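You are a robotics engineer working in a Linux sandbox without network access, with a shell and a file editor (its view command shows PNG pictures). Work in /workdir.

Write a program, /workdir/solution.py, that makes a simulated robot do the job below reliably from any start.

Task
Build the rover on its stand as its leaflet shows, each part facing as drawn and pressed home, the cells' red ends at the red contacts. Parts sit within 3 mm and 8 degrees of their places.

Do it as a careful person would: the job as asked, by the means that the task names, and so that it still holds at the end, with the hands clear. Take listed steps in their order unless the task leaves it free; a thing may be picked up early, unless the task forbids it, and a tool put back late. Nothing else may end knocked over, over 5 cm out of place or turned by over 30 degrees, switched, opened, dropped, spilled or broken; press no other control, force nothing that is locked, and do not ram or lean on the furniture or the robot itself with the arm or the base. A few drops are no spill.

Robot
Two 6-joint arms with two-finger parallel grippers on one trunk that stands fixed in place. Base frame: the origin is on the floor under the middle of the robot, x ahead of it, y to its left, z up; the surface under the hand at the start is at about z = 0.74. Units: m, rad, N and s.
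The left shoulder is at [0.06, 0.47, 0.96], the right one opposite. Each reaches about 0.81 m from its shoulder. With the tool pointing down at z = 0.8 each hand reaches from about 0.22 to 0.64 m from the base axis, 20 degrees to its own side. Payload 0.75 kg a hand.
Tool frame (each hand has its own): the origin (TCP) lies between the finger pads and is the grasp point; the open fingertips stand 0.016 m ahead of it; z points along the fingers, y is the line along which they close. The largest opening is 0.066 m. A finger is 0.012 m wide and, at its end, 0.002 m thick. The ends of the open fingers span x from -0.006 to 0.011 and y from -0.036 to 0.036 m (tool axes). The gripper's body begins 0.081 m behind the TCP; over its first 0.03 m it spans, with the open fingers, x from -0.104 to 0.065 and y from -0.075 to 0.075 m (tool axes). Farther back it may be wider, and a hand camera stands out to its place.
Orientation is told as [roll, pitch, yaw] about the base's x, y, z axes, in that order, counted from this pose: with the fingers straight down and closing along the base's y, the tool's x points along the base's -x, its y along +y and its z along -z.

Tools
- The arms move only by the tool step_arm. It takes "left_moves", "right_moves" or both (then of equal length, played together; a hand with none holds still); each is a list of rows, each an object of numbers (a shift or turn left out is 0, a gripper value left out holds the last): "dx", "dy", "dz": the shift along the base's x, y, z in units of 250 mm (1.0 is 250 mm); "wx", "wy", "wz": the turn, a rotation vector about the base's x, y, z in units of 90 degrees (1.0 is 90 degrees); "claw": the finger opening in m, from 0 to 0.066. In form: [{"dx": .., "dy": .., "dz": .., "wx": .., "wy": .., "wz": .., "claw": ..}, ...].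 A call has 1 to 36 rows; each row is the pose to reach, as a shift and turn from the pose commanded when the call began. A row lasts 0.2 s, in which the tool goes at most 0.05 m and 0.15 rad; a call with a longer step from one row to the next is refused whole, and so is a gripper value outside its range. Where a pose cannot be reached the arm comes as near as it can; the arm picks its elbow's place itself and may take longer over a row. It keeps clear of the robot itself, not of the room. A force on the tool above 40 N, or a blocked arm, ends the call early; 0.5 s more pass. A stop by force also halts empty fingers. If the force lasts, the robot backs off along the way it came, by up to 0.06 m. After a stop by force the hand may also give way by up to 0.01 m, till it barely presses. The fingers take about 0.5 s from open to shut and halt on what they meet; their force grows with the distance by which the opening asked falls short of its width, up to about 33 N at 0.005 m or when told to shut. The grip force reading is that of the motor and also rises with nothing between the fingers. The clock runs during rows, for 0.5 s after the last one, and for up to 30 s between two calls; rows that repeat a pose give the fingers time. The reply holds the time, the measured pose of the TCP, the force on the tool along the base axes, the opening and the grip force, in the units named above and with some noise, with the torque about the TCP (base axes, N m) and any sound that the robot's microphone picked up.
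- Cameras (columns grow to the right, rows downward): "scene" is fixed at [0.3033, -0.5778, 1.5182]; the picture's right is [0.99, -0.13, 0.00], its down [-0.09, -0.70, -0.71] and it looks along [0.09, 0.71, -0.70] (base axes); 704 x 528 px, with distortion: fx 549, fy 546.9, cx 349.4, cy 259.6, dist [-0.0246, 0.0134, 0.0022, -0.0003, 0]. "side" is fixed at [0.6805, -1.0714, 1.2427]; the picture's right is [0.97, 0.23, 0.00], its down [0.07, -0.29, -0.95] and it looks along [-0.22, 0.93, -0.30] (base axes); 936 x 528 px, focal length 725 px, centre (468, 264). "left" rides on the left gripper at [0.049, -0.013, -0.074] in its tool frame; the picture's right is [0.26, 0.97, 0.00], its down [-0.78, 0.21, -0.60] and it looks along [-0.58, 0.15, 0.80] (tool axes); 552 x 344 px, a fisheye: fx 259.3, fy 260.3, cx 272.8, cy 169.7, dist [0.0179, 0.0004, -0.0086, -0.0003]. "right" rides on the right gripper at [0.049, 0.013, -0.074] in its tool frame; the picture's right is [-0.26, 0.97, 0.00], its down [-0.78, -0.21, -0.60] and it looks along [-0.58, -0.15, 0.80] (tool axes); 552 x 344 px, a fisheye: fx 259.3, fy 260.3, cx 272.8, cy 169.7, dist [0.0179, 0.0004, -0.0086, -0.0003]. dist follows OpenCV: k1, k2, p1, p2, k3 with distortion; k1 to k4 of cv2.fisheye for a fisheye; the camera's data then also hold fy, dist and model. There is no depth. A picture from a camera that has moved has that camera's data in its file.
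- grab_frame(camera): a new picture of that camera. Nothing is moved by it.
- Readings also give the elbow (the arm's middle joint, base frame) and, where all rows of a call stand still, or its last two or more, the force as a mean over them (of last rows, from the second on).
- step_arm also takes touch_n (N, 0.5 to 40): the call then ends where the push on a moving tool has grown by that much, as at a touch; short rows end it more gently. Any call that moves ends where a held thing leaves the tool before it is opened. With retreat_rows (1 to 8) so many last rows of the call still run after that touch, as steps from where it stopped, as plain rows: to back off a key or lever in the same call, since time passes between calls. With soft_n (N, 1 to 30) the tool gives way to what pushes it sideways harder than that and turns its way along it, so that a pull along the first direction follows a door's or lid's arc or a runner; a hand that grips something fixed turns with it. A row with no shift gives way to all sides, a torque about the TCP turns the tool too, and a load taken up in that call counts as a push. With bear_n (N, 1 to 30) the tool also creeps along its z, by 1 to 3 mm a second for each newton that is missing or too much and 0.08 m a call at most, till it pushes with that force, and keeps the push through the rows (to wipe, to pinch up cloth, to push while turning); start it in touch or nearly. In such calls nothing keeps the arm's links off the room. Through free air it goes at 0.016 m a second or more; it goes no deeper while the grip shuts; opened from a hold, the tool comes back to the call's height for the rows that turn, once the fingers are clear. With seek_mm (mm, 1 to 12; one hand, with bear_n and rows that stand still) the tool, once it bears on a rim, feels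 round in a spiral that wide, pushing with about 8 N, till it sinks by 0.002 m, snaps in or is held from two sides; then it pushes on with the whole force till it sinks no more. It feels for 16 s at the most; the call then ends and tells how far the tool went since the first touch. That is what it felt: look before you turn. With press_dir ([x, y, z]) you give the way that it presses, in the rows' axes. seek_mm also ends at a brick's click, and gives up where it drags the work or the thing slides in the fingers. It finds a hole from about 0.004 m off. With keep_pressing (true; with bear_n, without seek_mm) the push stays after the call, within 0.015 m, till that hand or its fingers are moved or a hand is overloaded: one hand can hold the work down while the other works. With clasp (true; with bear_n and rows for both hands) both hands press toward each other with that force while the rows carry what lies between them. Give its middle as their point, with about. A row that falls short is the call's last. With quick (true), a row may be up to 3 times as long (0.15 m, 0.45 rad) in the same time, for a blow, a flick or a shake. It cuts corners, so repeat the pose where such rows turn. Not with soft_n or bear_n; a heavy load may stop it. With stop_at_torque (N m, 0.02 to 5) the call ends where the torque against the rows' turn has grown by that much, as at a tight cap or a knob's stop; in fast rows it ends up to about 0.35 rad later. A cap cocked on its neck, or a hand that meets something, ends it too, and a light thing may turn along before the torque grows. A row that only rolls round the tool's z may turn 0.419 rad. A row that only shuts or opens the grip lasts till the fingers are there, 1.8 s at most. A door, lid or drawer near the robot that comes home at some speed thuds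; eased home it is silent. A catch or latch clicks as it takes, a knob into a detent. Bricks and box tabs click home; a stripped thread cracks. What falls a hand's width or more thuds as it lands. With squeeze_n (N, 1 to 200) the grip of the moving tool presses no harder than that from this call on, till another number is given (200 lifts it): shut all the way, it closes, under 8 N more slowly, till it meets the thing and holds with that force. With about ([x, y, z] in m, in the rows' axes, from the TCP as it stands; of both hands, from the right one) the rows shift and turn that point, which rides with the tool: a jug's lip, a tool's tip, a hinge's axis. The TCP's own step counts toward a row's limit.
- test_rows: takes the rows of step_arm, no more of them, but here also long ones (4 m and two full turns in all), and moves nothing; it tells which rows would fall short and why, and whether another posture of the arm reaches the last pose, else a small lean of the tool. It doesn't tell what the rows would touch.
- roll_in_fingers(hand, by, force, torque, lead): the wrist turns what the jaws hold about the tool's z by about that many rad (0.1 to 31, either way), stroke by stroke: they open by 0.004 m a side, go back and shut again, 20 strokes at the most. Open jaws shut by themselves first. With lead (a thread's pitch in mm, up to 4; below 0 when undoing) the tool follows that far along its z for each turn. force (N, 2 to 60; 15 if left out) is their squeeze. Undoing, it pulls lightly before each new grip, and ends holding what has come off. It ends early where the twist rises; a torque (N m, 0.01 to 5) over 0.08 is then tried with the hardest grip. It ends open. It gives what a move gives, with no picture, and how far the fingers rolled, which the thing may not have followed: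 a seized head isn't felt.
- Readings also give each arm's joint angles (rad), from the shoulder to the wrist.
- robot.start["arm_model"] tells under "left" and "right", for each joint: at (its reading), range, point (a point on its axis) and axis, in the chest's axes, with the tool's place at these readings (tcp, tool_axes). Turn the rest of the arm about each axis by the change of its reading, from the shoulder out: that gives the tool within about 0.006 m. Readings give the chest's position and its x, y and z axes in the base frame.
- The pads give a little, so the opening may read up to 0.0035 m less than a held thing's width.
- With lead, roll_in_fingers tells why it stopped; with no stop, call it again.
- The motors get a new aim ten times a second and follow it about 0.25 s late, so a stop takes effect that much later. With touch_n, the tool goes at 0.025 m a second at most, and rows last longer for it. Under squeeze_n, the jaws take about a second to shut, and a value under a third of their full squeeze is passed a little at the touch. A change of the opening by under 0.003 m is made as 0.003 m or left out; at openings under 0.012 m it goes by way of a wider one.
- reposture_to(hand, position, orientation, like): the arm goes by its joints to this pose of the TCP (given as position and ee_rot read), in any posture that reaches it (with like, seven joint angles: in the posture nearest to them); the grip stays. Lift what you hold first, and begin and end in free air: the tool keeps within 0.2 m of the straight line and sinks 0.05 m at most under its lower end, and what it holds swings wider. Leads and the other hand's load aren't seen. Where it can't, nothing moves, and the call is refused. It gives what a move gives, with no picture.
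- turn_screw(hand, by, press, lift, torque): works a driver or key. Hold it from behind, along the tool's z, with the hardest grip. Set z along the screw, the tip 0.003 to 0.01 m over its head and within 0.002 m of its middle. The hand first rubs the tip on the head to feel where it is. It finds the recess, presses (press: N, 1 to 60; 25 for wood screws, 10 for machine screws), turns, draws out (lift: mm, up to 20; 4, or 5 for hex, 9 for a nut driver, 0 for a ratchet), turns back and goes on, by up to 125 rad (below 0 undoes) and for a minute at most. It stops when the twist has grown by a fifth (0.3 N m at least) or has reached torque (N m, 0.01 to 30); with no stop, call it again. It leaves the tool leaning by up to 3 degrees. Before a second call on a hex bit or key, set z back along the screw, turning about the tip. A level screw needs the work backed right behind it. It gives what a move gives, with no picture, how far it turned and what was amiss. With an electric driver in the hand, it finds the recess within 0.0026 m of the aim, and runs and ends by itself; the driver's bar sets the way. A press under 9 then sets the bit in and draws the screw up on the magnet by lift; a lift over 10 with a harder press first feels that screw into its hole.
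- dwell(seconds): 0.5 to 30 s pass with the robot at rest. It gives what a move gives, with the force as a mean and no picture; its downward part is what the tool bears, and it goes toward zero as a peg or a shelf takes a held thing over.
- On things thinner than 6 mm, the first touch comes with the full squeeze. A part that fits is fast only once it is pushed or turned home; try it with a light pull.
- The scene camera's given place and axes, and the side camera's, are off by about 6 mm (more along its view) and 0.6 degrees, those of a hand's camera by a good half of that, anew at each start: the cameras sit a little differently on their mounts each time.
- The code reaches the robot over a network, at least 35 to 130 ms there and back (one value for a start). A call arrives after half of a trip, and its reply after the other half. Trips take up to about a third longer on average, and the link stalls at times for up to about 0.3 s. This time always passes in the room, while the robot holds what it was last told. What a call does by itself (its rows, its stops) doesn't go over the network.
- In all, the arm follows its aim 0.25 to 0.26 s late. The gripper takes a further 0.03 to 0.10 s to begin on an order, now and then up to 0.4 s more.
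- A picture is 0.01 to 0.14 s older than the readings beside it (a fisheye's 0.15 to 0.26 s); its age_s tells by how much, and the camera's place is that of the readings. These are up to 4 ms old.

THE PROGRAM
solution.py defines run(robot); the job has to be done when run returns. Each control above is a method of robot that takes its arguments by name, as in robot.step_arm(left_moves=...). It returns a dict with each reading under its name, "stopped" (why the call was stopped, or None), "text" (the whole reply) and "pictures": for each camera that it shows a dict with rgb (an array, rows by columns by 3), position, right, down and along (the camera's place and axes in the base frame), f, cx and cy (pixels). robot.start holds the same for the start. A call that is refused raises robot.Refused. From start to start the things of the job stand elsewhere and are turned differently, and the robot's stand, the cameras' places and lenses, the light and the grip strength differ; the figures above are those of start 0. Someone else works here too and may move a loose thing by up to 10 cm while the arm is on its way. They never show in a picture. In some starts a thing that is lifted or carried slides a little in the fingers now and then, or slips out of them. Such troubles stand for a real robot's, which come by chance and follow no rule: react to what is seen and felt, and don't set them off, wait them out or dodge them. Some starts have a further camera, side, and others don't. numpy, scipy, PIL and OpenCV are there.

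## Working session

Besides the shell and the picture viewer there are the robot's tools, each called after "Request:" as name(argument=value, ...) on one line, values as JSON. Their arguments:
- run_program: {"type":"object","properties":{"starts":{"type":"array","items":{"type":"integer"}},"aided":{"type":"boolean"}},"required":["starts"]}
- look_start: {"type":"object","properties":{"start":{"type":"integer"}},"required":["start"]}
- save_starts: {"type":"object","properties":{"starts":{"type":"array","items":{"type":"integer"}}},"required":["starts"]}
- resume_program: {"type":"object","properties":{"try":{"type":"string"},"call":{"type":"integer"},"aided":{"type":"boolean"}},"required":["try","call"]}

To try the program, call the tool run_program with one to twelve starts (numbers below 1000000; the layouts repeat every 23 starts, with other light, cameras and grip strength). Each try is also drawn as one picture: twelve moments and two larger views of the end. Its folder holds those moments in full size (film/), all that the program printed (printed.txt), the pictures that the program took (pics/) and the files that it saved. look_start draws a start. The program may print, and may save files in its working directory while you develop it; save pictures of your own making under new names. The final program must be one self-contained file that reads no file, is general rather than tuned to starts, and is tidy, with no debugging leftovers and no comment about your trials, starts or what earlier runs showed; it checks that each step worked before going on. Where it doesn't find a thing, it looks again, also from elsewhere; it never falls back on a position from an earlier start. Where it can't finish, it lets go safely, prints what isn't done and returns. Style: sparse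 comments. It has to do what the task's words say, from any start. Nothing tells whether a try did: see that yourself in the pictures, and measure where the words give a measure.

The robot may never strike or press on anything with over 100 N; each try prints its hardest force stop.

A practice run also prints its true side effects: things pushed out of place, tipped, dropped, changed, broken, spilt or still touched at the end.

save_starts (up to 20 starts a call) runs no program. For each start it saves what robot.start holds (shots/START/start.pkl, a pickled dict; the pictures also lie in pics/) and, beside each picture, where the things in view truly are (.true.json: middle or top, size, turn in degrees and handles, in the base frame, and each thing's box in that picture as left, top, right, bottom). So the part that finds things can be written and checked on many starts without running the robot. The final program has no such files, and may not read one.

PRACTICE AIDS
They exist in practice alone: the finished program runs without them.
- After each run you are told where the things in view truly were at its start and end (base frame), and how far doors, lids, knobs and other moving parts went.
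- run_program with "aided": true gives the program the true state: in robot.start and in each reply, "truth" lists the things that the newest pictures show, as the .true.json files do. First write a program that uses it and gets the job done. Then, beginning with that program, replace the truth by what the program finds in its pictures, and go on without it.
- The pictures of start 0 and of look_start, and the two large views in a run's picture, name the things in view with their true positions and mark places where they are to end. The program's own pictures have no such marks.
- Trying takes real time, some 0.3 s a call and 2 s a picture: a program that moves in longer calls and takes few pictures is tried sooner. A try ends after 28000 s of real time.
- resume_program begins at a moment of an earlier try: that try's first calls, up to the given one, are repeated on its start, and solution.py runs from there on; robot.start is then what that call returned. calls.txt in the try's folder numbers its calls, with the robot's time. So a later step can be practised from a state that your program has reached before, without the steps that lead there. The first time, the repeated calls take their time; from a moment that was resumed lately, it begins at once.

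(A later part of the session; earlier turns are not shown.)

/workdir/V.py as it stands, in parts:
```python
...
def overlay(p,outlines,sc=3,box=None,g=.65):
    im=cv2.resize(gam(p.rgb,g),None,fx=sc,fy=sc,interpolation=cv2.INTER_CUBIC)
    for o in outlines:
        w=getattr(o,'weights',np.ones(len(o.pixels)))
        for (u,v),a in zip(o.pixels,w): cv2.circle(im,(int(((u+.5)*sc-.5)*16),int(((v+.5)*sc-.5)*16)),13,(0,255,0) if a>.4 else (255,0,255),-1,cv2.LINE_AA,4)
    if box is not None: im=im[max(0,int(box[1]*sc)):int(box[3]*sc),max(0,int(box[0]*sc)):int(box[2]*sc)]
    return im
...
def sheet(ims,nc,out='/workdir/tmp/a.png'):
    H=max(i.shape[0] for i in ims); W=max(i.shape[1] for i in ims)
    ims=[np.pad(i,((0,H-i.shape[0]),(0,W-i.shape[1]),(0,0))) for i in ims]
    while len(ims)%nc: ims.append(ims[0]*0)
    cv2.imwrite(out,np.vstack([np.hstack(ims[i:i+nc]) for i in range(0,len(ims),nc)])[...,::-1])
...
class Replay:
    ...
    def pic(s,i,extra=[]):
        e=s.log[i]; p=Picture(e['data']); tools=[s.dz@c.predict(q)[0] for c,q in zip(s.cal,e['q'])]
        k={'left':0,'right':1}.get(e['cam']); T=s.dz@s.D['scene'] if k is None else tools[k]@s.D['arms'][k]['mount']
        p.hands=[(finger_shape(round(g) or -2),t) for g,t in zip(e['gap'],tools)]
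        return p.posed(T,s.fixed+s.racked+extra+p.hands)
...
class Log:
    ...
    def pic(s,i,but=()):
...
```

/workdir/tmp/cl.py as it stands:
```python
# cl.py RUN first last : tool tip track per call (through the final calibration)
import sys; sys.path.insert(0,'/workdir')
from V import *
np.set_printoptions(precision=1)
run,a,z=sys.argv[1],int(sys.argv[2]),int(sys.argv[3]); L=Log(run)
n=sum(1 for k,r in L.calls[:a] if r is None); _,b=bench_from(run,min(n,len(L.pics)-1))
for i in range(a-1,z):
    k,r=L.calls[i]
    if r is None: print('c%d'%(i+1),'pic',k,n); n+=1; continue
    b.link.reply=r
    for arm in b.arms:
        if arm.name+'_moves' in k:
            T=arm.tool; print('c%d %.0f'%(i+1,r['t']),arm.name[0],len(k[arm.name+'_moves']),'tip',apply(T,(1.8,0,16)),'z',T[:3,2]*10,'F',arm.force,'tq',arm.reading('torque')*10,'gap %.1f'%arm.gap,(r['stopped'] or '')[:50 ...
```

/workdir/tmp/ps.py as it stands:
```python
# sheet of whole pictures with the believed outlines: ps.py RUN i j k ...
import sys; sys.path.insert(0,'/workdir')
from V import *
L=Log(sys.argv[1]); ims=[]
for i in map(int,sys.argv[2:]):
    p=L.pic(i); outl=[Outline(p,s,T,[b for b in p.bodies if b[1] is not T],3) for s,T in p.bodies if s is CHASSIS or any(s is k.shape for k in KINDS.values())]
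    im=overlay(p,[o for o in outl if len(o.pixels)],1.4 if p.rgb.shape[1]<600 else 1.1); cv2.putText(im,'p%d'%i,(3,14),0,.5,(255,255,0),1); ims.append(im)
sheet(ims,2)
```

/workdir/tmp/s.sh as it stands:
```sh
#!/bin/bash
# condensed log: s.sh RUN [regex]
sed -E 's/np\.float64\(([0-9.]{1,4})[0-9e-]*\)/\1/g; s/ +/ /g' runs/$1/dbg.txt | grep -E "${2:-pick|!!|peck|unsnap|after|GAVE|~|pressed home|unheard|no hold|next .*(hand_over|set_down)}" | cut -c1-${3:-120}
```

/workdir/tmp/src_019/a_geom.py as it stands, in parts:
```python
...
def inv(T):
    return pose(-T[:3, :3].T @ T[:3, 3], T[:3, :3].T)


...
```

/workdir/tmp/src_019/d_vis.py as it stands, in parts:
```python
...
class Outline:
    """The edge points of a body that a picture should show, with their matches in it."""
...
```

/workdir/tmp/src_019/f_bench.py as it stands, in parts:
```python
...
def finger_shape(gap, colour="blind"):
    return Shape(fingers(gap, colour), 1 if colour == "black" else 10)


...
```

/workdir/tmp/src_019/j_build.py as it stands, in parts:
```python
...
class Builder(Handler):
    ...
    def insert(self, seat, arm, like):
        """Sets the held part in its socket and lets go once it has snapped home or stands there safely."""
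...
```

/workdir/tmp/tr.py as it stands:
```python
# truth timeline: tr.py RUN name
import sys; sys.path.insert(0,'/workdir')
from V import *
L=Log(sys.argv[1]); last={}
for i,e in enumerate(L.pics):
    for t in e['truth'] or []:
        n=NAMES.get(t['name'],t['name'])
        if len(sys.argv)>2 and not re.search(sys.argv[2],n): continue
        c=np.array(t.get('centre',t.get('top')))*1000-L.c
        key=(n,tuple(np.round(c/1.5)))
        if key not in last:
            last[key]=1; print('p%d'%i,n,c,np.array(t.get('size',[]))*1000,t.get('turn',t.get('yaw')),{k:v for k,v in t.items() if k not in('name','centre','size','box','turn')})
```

```bash
cd /workdir; export OMP_NUM_THREADS=1; tmp/s.sh 019_start36 "mast|rake|stroke|GAVE|~ stop|thud|pop" 170 | head -70; python tmp/tr.py 019_start36 mast | cut -c1-130 | head -30
```

```text
 97 c49 p19 identify mast [-12. 56. 5.] [0.2 0.1] 4
 97 c49 p19 identify mast [-140. -356. 5.] [-0.1 -0.2] 4
 97 c49 p19 identify mast [-100. 44. 5.] [-0. -0.] 4
 97 c49 p19 identify mast [-112. -24. 5.] [-0. -0.] 4
 97 c49 p19 identify mast [116. 48. 5.] [0.4 0.4] 2
 97 c49 p19 identify mast [52. 56. 5.] [0.2 0.2] 4
 171 c68 p28 examine mast [0.2 0.2 0.2] [0.20] (5.13, 0.75)
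 178 c71 p29 examine mast [0.1 0.1 0.1] [0.13] (4.26, 0.03)
 178 c71 p29 identify mast [-12. 56. 5.] [0.1 0.1] 4
 178 c71 p29 identify mast [-140. -356. 5.] [-0.2 -0.2] 4
 178 c71 p29 identify mast [-100. 44. 5.] [-0. -0.] 4
 178 c71 p29 identify mast [-112. -24. 5.] [ 0. -0.] 4
 178 c71 p29 identify mast [244. 64. 15.] [0.2 0.2] 2
 178 c71 p29 identify mast [ -96. -212. 5.] [ 0. -0.] 4
 191 c75 p31 examine mast [0.2 0.1 0.1] [0.14] (6.78, 3.13)
 196 c77 p32 examine mast [0.2 0.2 0.1] [0.15] (23.2, 2.60)
 196 c77 p32 identify mast [-12. 56. 5.] [0.2 0.2] 4
 196 c77 p32 identify mast [-140. -356. 5.] [-0.1 -0.2] 4
 196 c77 p32 identify mast [-100. 44. 5.] [-0. -0.] 4
 196 c77 p32 identify mast [-112. -24. 5.] [-0.1 -0.1] 4
 196 c77 p32 identify mast [ -96. -212. 5.] [0. 0.] 4
 196 c77 p32 identify mast [-48. -52. 5.] [0.1 0.1] 4
 209 c81 p34 examine mast [0.2 0.1 0.1] [0.12] (19.4, 3.08)
 216 c84 p35 examine mast [0.1 0.1 0. ] [0.05] (24.8, 3.06)
 216 c84 p35 identify mast [-140. -356. 5.] [-0.2 -0.2] 4
 216 c84 p35 identify mast [-100. 44. 5.] [-0. -0.] 4
 216 c84 p35 identify mast [-112. -24. 5.] [ 0.1 -0. ] 4
 216 c84 p35 identify mast [ -96. -212. 5.] [0. 0.] 4
 216 c84 p35 identify mast [-48. -52. 5.] [0.1 0. ] 4
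 216 c84 p35 identify mast [228. -80. 5.] [0.3 0.2] 2
 258 c104 p44 identify mast [-104. 36. 5.] [0.2 0.2] 4
 258 c104 p44 identify mast [ 72. -500. 15.] [0.2 0.2] 4
 258 c104 p44 identify mast [-140. -348. 5.] [-0.1 -0.1] 4
 258 c104 p44 identify mast [-108. -28. 5.] [0.1 0. ] 4
 258 c104 p44 identify mast [ -96. -212. 5.] [ 0. -0.] 4
 258 c104 p44 identify mast [-48. -52. 5.] [0. 0.] 4
 282 c110 p46 examine mast [0.3 0.3 0.3] [0.32] (2.07, 0.03)
 287 c112 p47 examine mast [0.3 0.2 0.2] [0.22] (2.16, 0.02)
 287 c112 p47 identify mast [128. 48. 5.] [1. 0.9] 4
 298 c116 p49 examine mast [1.3 1. 0.9] [1.00] (1.74, 0.03)
 298 c116 p49 rake mast [169.6 26.4 9.1] [(None, 25.0), ('bumper', 16.2)]
 336 c132 p53 next bumper right [('stroke', inf), ('hand_over', 16.4), ('set_down', 16.1)]
 385 c166 p58 next bumper left [('stroke', 9.8), ('hand_over', 13.6), ('set_down', 16.3)]
 402 c175 p59 stroke bumper left [ 33.6 125.6 0. ] height 0.5
 424 c184 p61 examine mast [0.4 0.4 0.3] [0.36] (19.7, 1.67)
 431 c187 p62 examine mast [0.3 0.3 0.3] [0.32] (22.7, 1.67)
1302 c767 p197 ~ stopped in row 8 (right hand): the held thing left the tool; the commanded pose is now the measured one stopped in row 8 (right hand): the held thing lef
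1344 c796 p207 ~ stopped in row 9 (right hand): the held thing left the tool; the commanded pose is now the measured one stopped in row 9 (right hand): the held thing lef
1746 c1039 p257 examine mast [0.9 0.8 0.7] [0.69] (24.0, 0.08)
1746 c1039 p257 lies mast 290.0 125.8 0
1746 c1039 p257 pick mast left cost 15.5 (24, 18) 34.0 [-0.9 0. -0.5] [-2. 0. 93.] sunk -0.4 
1768 c1051 p258 closed mast [-0.6 -0.1] gap 34.8 of 34.0 32.8
1770 c1053 p259 grip mast 0.28 gap 34.8 [ 4.1 1.4 18.2 5.1 15. -4.4] 
1776 c1055 p260 grip mast 0.41 gap 34.8 [ 0.4 -0.7 0.7 -0. 0.6 0.7] 
1786 c1062 p260 !! the mast sat askew in the fingers
1794 c1066 p262 examine mast [0.8 0.6 0.5] [0.64] (7.39, 0.08)
1794 c1066 p262 lies mast 142.6 126.3 0
1794 c1066 p262 pick mast left cost 8.0 (0, 0) 13.2 [-1. 0. 0.3] [ 0. 0. 68.] sunk -0.6 
1810 c1075 p263 closed mast [-1.8 1. ] gap 12.8 of 13.2 32.8
1812 c1077 p264 grip mast 1.11 gap 12.8 [-0.3 0.2 0.7 0.3 0.9 0. ] 
1812 c1077 p264 next mast left [('finish', inf), ('hand_over', 9.0)]
1820 c1080 p265 grip mast 1.16 gap 12.8 [-0.1 0.3 0.4 -1. 0.5 -0.4] 
1840 c1092 p266 closed mast [0.4 0.2] gap 13.3 of 13.2 32.6
1849 c1096 p266 ~ stopped in row 4 (right hand): the arm was blocked (hand on the other arm); the commanded pose is now the measured one stopped in row 4 (right hand): th
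1851 c1097 p267 grip mast 0.33 gap 13.6 [ 0.7 -0.6 3.5 0.2 -2.4 -1.1] 
1851 c1097 p267 next mast right [('finish', 1.0)]
1851 c1098 p267 ~ stopped in row 6 (left hand): the force on the tool passed its limit at 40 N (the readings are from after the stop) (hand on the other arm); the command
1854 c1099 p268 grip mast 0.28 gap 13.3 [-3.3 0.2 3.6 0.6 -5. 0.6] 
1854 c1100 p268 ~ stopped in row 5 (left hand): the force on the tool passed its limit at 46 N (the readings are from after the stop) (hand on the other arm); the command
1856 c1101 p269 grip mast 0.10 gap 13.6 [-1.2 -0.1 1.4 0.2 -2. -0.1] 
p0 mast [171.  29.   9.] [ 34.  27. 102.] -101.0 {'yaw': -101.0, 'tilt': 82, 'foot_top_z': [0.728, 0.77]}
p60 mast [191. 111.   9.] [ 34.  27. 102.] 164.0 {'yaw': 164.0, 'tilt': 82, 'foot_top_z': [0.728, 0.77]}
p259 mast [207. 103.  39.] [ 34.  27. 102.] -176.0 {'yaw': -176.0, 'tilt': 83, 'foot_top_z': [0.757, 0.802]}
p260 mast [-162.   21.   44.] [ 34.  27. 102.] 159.0 {'yaw': 159.0, 'tilt': 94, 'foot_top_z': [0.767, 0.802]}
p261 mast [-162.   15.    9.] [ 34.  27. 102.] 162.0 {'yaw': 162.0, 'tilt': 82, 'foot_top_z': [0.728, 0.77]}
p264 mast [-162.   17.   38.] [ 34.  27. 102.] 162.0 {'yaw': 162.0, 'tilt': 82, 'foot_top_z': [0.757, 0.798]}
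p265 mast [ -67. -118.  149.] [ 34.  27. 102.] 55.0 {'yaw': 55.0, 'tilt': 38, 'foot_top_z': [0.837, 0.941]}
p266 mast [ -68. -117.  145.] [ 34.  27. 102.] 55.0 {'yaw': 55.0, 'tilt': 38, 'foot_top_z': [0.834, 0.937]}
p267 mast [-133.  -65.  153.] [ 34.  27. 102.] 61.0 {'yaw': 61.0, 'tilt': 38, 'foot_top_z': [0.841, 0.945]}
p268 mast [-155.  -39.  165.] [ 34.  27. 102.] 63.0 {'yaw': 63.0, 'tilt': 39, 'foot_top_z': [0.854, 0.957]}
p269 mast [-189.  -12.  182.] [ 34.  27. 102.] 64.0 {'yaw': 64.0, 'tilt': 40, 'foot_top_z': [0.871, 0.973]}
p270 mast [-267.   23.  117.] [ 34.  27. 102.] -105.0 {'yaw': -105.0, 'tilt': 86, 'foot_top_z': [0.835, 0.88]}
p271 mast [ 297. -225.   22.] [ 34.  27. 102.] 14.0 {'yaw': 14.0, 'tilt': 77, 'foot_top_z': [0.734, 0.79]}
p272 mast [ 361. -191.   13.] [ 34.  27. 102.] 132.0 {'yaw': 132.0, 'tilt': 81, 'foot_top_z': [0.724, 0.781]}
```

View /workdir/runs/019_start36/film.png

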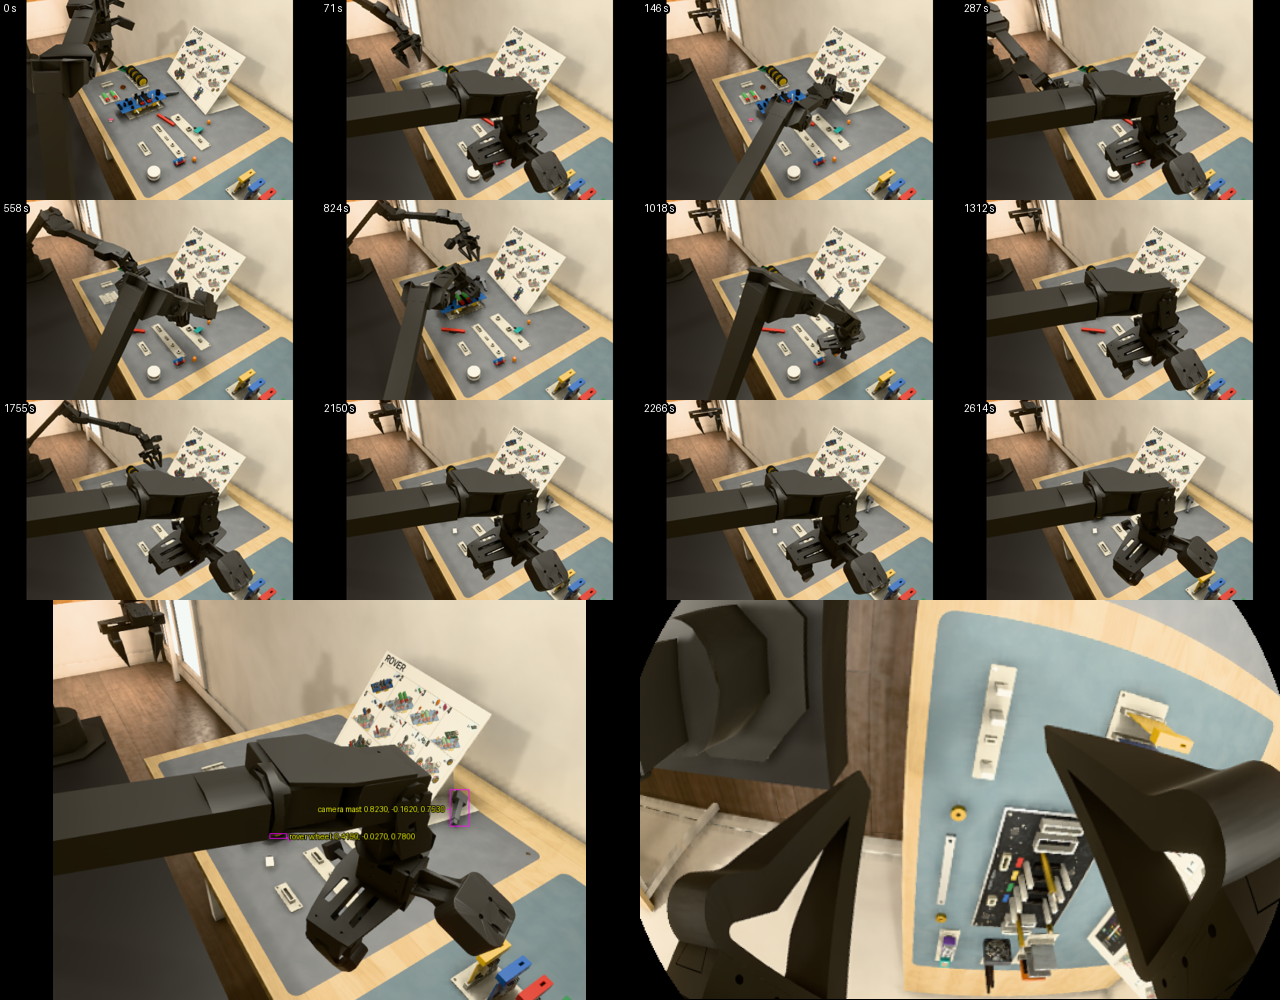

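```bash
cd /workdir; export OMP_NUM_THREADS=1; tmp/s.sh 019_start36 . 220 | awk '$1>1805 && $1<1900' | head -30; python tmp/cl.py 019_start36 1090 1106; python tmp/ps.py 019_start36 265 266 267 268 269 270
```

```text
1810 c1075 p263 closed mast [-1.8 1. ] gap 12.8 of 13.2 32.8
1812 c1077 p264 grip mast 1.11 gap 12.8 [-0.3 0.2 0.7 0.3 0.9 0. ] 
1812 c1077 p264 next mast left [('finish', inf), ('hand_over', 9.0)]
1820 c1080 p265 grip mast 1.16 gap 12.8 [-0.1 0.3 0.4 -1. 0.5 -0.4] 
1840 c1092 p266 closed mast [0.4 0.2] gap 13.3 of 13.2 32.6
1849 c1096 p266 ~ stopped in row 4 (right hand): the arm was blocked (hand on the other arm); the commanded pose is now the measured one stopped in row 4 (right hand): the arm was blocked (hand on the other arm); the com
1851 c1096 p266 !! the arm was stopped on its way
1851 c1097 p267 grip mast 0.33 gap 13.6 [ 0.7 -0.6 3.5 0.2 -2.4 -1.1] 
1851 c1097 p267 next mast right [('finish', 1.0)]
1851 c1098 p267 ~ stopped in row 6 (left hand): the force on the tool passed its limit at 40 N (the readings are from after the stop) (hand on the other arm); the commanded pose is now the measured one stopped in row 6 (
1854 c1098 p267 !! the arm was stopped on its way
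1854 c1099 p268 grip mast 0.28 gap 13.3 [-3.3 0.2 3.6 0.6 -5. 0.6] 
1854 c1100 p268 ~ stopped in row 5 (left hand): the force on the tool passed its limit at 46 N (the readings are from after the stop) (hand on the other arm); the commanded pose is now the measured one stopped in row 5 (
1856 c1100 p268 !! the arm was stopped on its way
1856 c1101 p269 grip mast 0.10 gap 13.6 [-1.2 -0.1 1.4 0.2 -2. -0.1] 
1868 c1105 p269 ~ None right hand out of reach, approached as far as the arm can: row 19 (row 19: the arm would meet the robot's body; short by 0.021 m and 0.035 rad)
1872 c1105 p269 !! the arm was stopped on its way
1872 c1106 p270 grip mast 0.68 gap 12.8 [ 4.3 -0.3 -3.7 -1.5 7.2 -2. ] 
1872 c1107 p270 ~ stopped in row 20 (right hand): the held thing left the tool; the commanded pose is now the measured one heard: thud, thud | stopped in row 20 (right hand): the held thing left the tool; the commanded p
1879 c1107 p270 !! the arm was stopped on its way
1879 c1108 p271 grip mast 0.10 gap 0.0 [ 0.7 1. -1. -0.6 2.4 0.6] 
1879 c1108 p271 !! the mast has slipped out
1888 c1114 p274 identify mast [ 108. -525.4 5. ] [0.3 0.2] 3
1888 c1114 p274 identify mast [-108. -525.4 15. ] [0.7 0.6] 2
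1888 c1114 p274 identify mast [ 44. -525.4 5. ] [0.6 0.6] 1
1888 c1114 p274 identify mast [ -92. -221.4 5. ] [0.1 0. ] 3
1888 c1114 p274 identify mast [ -24. -297.4 5. ] [0.2 0.1] 2
1888 c1114 p274 identify mast [ 24. -253.4 5. ] [0.2 0.2] 1
1897 c1118 p276 examine mast [0.7 0.5 0.5] [0.47] (21.2, 3.09)
1897 c1118 p276 lies mast 579.2 176.5 0
c1090 1838 r 2 tip [ -82.6 -104.4  130. ] z [-7.7  6.1 -2.1] F [ 4.2  1.  -1.8] tq [0.2 0.3 0.8] gap 22.0 
c1091 1839 r 2 tip [ -83.3 -103.4  130.1] z [-7.6  6.1 -2.1] F [ 1.6  1.6 -2.3] tq [-0.3  0.   0.5] gap 22.0 
c1092 1840 r 3 tip [ -83.3 -103.4  130.3] z [-7.7  6.1 -2.1] F [2.4 0.2 0.1] tq [1.2 0.8 0.2] gap 13.3 
c1093 1846 l 3 tip [ -61.6 -127.3  154.7] z [ 8.  -4.6 -3.8] F [-1.4  2.5  1.7] tq [ 0.2  0.1 -1.4] gap 14.8 
c1094 1848 l 6 tip [ -82.1 -106.1  159.5] z [ 8.1 -4.5 -3.8] F [  7.4 -12.   -5.7] tq [-1.7  0.5  2.9] gap 14.8 
c1095 1849 l 4 tip [-103.9  -87.7  165.3] z [ 8.1 -4.4 -3.9] F [ 11.8 -18.6 -10.4] tq [-0.7  0.1 -0.6] gap 14.8 
c1096 1851 l 20 tip [-125.6  -73.2  163.6] z [ 8.3 -4.2 -3.6] F [-0.9  2.2 -2. ] tq [ 0.6  0.4 -1.4] gap 15.1 stopped in row 4 (right hand): the arm was blocked
c1097 pic right 267
c1098 1854 l 20 tip [-146.3  -47.8  177.3] z [ 8.1 -3.9 -4.4] F [ 0.  -2.2 -1.7] tq [-0.4 -0.5  5.9] gap 14.8 stopped in row 6 (left hand): the force on the too
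c1099 pic right 268
c1100 1856 l 20 tip [-180.2  -20.1  192.9] z [ 8.4 -3.2 -4.3] F [ 0.5  0.4 -2. ] tq [ 0.6 -0.4  2.7] gap 15.1 stopped in row 5 (left hand): the force on the too
c1101 pic right 269
c1102 1861 l 20 tip [-107.3  414.2  258.4] z [ 2.6  3.1 -9.1] F [ 1.7 -1.2 -0.6] tq [ 0.1 -0.8 -0.3] gap 15.1 
c1103 1863 l 8 tip [-158.7  443.7  263.6] z [ -0.   -0.2 -10. ] F [-1.9 -0.4 -1. ] tq [ 0.2 -0.7  0.1] gap 15.1 
c1104 1868 r 20 tip [-310.8   70.2  190.8] z [-8.5  4.7 -2.6] F [ 0.9  3.6 -2.1] tq [0.  0.6 0.3] gap 12.8 
c1105 1872 r 21 tip [-287.3   30.2  108.8] z [-5.4  4.7 -7. ] F [0.2 0.5 1.1] tq [-0.2  0.7  0.4] gap 12.8 
c1106 pic right 270
```

View /workdir/tmp/a.png

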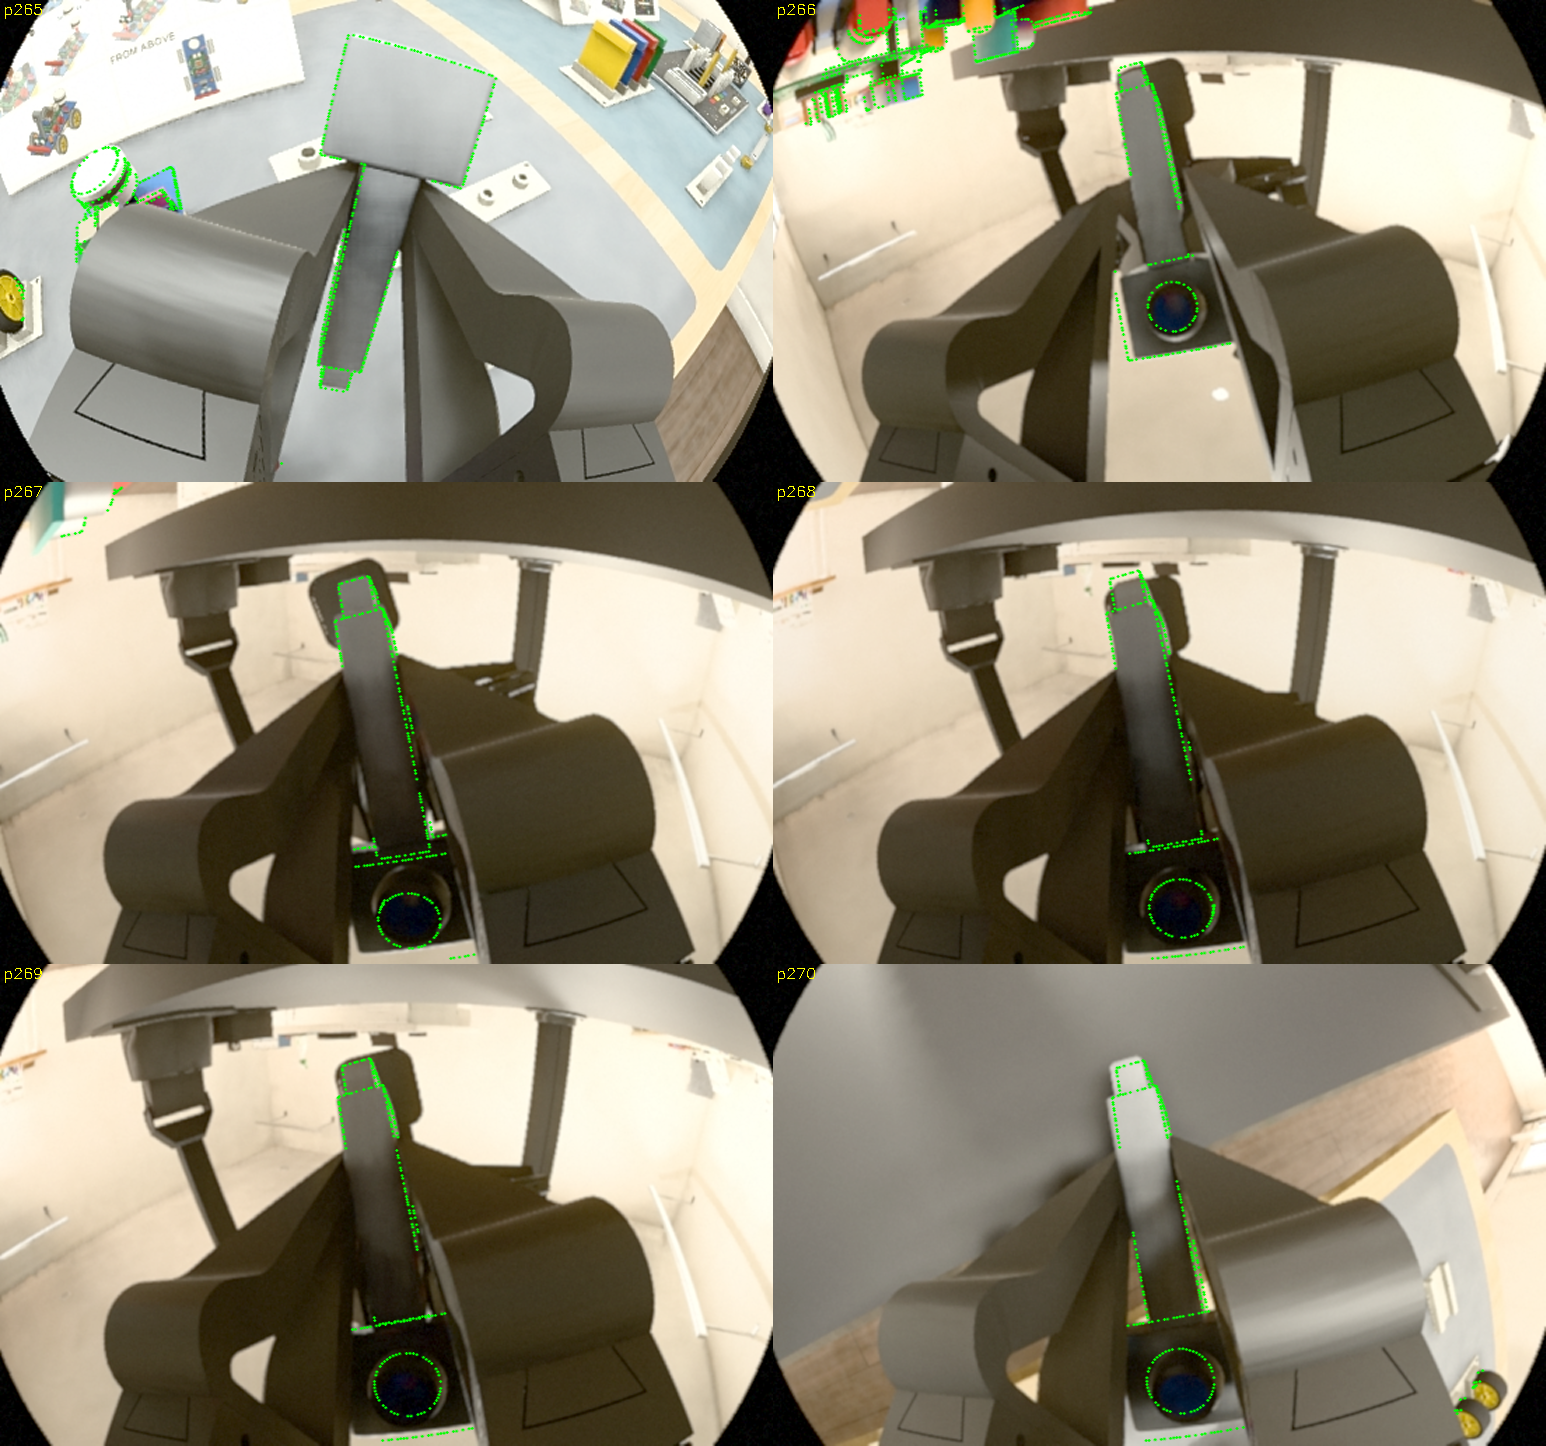

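```bash
cd /workdir; export OMP_NUM_THREADS=1; sed -n '/^def fingers/,$p' src/c_models.py; cat > tmp/h1.py <<'E'
import sys; sys.path.insert(0,'/workdir')
from V import *
L=Log('019_start36'); ims=[]
for i in (266,267,268):
    p=L.pic(i); e=L.pics[i]
    o=Outline(p,finger_shape(round(e['gap'][0]),'black'),e['tool'][0],[],3)
    ims.append(overlay(p,[],4,(190,60,380,290),.35)); ims.append(overlay(p,[o],4,(190,60,380,290),.35))
    print(i,e['gap'],inv(e['tool'][1])@e['tool'][0],[inv(g) for n,T,h,g,s in e['parts'] if h])
sheet(ims[:4],2)
for c in range(1092,1097): print(L.calls[c-1][0].keys(),[r.get('claw') for r in list(L.calls[c-1][0].values())[0]][:3],{k:v for k,v in L.calls[c-1][1].items() if 'gap' in k or 'grasp' in k or k=='t'})
E
python tmp/h1.py
```

```text
def fingers(gap, colour):
    blade = [(x, y, 16) for x in (-3.05, 6.7) for y in (-0.05, 2.15)] + [(17.7, 6.2, -36), (17.7, 25, -36), (-19, 25, -36)]
    blade += [(-28.5, 7.3, -57), (-28.5, 27.1, -57), (18.2, 7.3, -57), (18.2, 27.1, -57)]
    boss = loft([(circle(9.6), y) for y in (7.5, 26.6)], (16.8, -49.2), "y")
    root = loft([(rectangle(19.1, 9.5), z) for z in (-81, -57)], (-0.9, 17.5), "z")
    return [(colour, (np.array(points) + (0, gap / 2, 0)) * (1, side, 1), None, 0, "z")
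            for side in (1, -1) for points in (blade, boss, root)]


def palm():
    return [box("blind", (0, 0), (22, 75), (-120, -81)), box("blind", (-32, 0), (72, 34), (-135, -82)),
            rod("blind", (0, 0), [(40, -200), (40, -135)])]


@functools.cache
def hand_spheres(side):
    """Centres, radii and, for the fingers, the side to which they open; far from the tips they leave more room."""
    rows = []
    for h in (1.2, 3.5, 6.5, 10.3, 15, 21, 28.5, 38, 50, 65, 83):
        k = min(h, 58)
        r = 1.0 + 0.16 * k
        for x in np.linspace(-3.05 - 0.35 * k + r, 6.7 + 0.21 * k - r, 4 if h < 5 else 3):
            rows += [(x, s * (0.12 * k + r), 16 - h, r + 0.05 * h, s) for s in (-1, 1)]
    rows += [(17, s * 17, -49, 15, s) for s in (-1, 1)]
    rows += [(0, y, -99, 27, 0) for y in (-56, -28, 0, 28, 56)]
    rows += [(0, 0, -130, 44, 0), (0, 0, -165, 44, 0), (0, 0, -200, 50, 0), (-45, 0, -112, 27, 0),
             (-80, -8, -104, 34, 0), (-80, 8, -104, 34, 0), (52, 13 * side, -86, 23, 0), (35, 13 * side, -110, 23, 0)]
    rows = np.array(rows)
    return rows[:, :3], rows[:, 3], rows[:, 4]


def hand_at(Ts, gap, side=0):
    """Spheres that fill a hand at each tool pose."""
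    centres, radii, opening = hand_spheres(side)
    local = centres + (np.minimum(gap, 66.0)[..., None] * opening / 2)[..., None] * EY
    return local @ np.swapaxes(Ts[..., :3, :3], -1, -2) + Ts[..., None, :3, 3], radii
266 [12.8, 22.0] [[ -0.85   0.02   0.53 -23.79]
 [  0.01   1.    -0.01  -0.3 ]
 [ -0.53  -0.    -0.85  31.97]
 [  0.     0.     0.     1.  ]] [array([[ 0.23, -0.01, -0.97,  8.38],
       [ 0.01,  1.  , -0.01, -0.18],
       [ 0.97, -0.  ,  0.23, 62.28],
       [ 0.  ,  0.  ,  0.  ,  1.  ]])]
267 [15.100000000000001, 13.6] [[ -0.84   0.05   0.54 -23.48]
 [  0.11   0.99   0.07  -1.09]
 [ -0.53   0.12  -0.84  -3.81]
 [  0.     0.     0.     1.  ]] [array([[-0.71,  0.  ,  0.71, -6.66],
       [ 0.  ,  1.  ,  0.  ,  0.  ],
       [-0.71,  0.  , -0.71, 39.14],
       [ 0.  ,  0.  ,  0.  ,  1.  ]])]
268 [14.8, 13.299999999999999] [[ -0.81  -0.05   0.59 -25.04]
 [ -0.     1.     0.08  -1.69]
 [ -0.59   0.06  -0.8   -5.3 ]
 [  0.     0.     0.     1.  ]] [array([[-0.74,  0.01,  0.68, -6.86],
       [ 0.02,  1.  ,  0.  , -0.02],
       [-0.68,  0.02, -0.74, 42.41],
       [ 0.  ,  0.  ,  0.  ,  1.  ]])]
dict_keys(['right_moves', 'squeeze_n']) [0.0, 0.0, 0.0] {'t': 1840.0, 'left_finger_gap': 0.0125, 'left_grasp_force': 33.6, 'right_finger_gap': 0.0133, 'right_grasp_force': 32.6}
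dict_keys(['left_moves', 'squeeze_n']) [0.0222, 0.0222, 0.0222] {'t': 1846.0, 'left_finger_gap': 0.0148, 'left_grasp_force': 0.0, 'right_finger_gap': 0.0136, 'right_grasp_force': 33.0}
dict_keys(['left_moves']) [None, None, None] {'t': 1847.8, 'left_finger_gap': 0.0148, 'left_grasp_force': 0.1, 'right_finger_gap': 0.0136, 'right_grasp_force': 33.0}
dict_keys(['left_moves']) [None, None, None] {'t': 1849.2, 'left_finger_gap': 0.0148, 'left_grasp_force': 0.1, 'right_finger_gap': 0.0136, 'right_grasp_force': 33.2}
dict_keys(['left_moves']) [None, None, None] {'t': 1850.8, 'left_finger_gap': 0.0151, 'left_grasp_force': 0.0, 'right_finger_gap': 0.0136, 'right_grasp_force': 33.0}
```

```bash
cd /workdir; export OMP_NUM_THREADS=1; tmp/s.sh 019_start25 "!!|peck|after|GAVE|~ stop|thud|pop|slid -?([2-9]|[1-9][0-9])\.|hold|rake|stroke " 170 | cut -c1-170
```

```text
 171 c86 p35 peck cell 0
 187 c102 p38 after cell True 2 1.18 [ 0. 0.3 -0.5] 2.1 w [7.6 6.5] rss 570
 230 c131 p45 peck cell 0
 248 c149 p48 after cell True 2 0.98 [-0.4 0.9 0.1] 1.5 w [6.5 5.9] rss 595
 377 c232 p67 peck fuse 0
 403 c255 p70 after fuse True 2 0.88 [-0.5 0.9 -0.1] 1.1 w [4.9 6.7] rss 595
 443 c280 p77 peck lamp 0
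 459 c296 p80 after lamp True 2 0.88 [-0.2 -0.3 -0.1] 0.5 w [7.6 7.4] rss 595
 504 c320 p87 peck lamp 0
 525 c340 p90 after lamp True 2 0.82 [-0.2 -0.5 0.1] 1.3 w [7.6 6.7] rss 595
 566 c365 p97 peck computer 0
 584 c383 p100 after computer True 2 1.40 [-0.1 0.1 -0.3] 0.2 w [5.2 5. ] rss 595
 620 c407 p107 peck heat sink 0
 634 c421 p110 after heat sink True 2 1.02 [-0.1 0. -0. ] 0.8 w [3. 4.4] rss 595
 691 c448 p122 !! the motor board isn't where it was seen
 858 c542 p141 peck motor board 0
 876 c560 p144 after motor board True 2 1.01 [-0.3 0.3 0.6] 0.3 w [4.7 4.3] rss 595
 924 c590 p151 peck scanner 0
 939 c605 p154 after scanner True 1 1.19 [ 0. -0. 0.] 0.4 w [5.5] rss 595
 981 c632 p163 peck bumper 0
 997 c642 p164 hold
1016 c661 p167 after bumper True 2 1.37 [-0.7 0.2 1.2] 2.6 w [5.1 6.6] rss 595
1087 c702 p173 !! the range sensor isn't between the fingers
1144 c734 p180 peck range sensor 0
1160 c745 p181 hold
1182 c765 p184 after range sensor True 1 0.92 [ 0.5 -0.2 0.2] 5.1 w [5.9] rss 595
1187 c767 p184 ~ stopped in row 3 (right hand): the force on the tool passed its limit at 56 N (the readings are from after the stop); the commanded pose is now the measu
1188 c768 p184 ~ stopped in row 4 (right hand): the force on the tool passed its limit at 55 N (the readings are from after the stop); the commanded pose is now the measu
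1261 c811 p194 peck mast 0
1287 c828 p198 peck mast 1
1318 c846 p202 peck mast 2
1347 c862 p204 !! the mast doesn't go in
1358 c870 p208 peck mast 0
1388 c887 p212 peck mast 1
1420 c907 p216 peck mast 2
1439 c917 p218 !! the mast doesn't go in
1505 c957 p229 peck mast 0
1533 c977 p230 slid -7.0
1548 c989 p237 peck mast 1
1586 c1016 p243 peck mast 2
1600 c1030 p246 after mast True 2 0.40 [-1. 3.6 -1.5] 3.2 w [2.5 4.7] rss 595
1681 c1077 p256 peck wheel 0
1722 c1100 p260 peck wheel 1
1761 c1122 p264 peck wheel 2
1798 c1143 p266 !! the wheel doesn't go in
1813 c1151 p270 peck wheel 0
1858 c1176 p274 peck wheel 1
1907 c1201 p278 peck wheel 2
1946 c1222 p280 !! the wheel doesn't go in
2011 c1260 p289 peck wheel 0
2054 c1286 p293 peck wheel 1
2093 c1308 p297 peck wheel 2
2124 c1324 p299 !! the wheel doesn't go in
2141 c1332 p303 peck wheel 0
2181 c1353 p307 peck wheel 1
2217 c1374 p311 peck wheel 2
2253 c1391 p313 !! the wheel doesn't go in
2321 c1427 p322 peck wheel 0
2379 c1462 p326 peck wheel 1
2420 c1486 p330 peck wheel 2
2458 c1509 p332 !! the wheel doesn't go in
2483 c1519 p336 peck wheel 0
2506 c1534 p340 peck wheel 1
2557 c1563 p344 peck wheel 2
2592 c1583 p346 !! the wheel doesn't go in
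2652 c1619 p355 peck wheel 0
2688 c1640 p359 peck wheel 1
```

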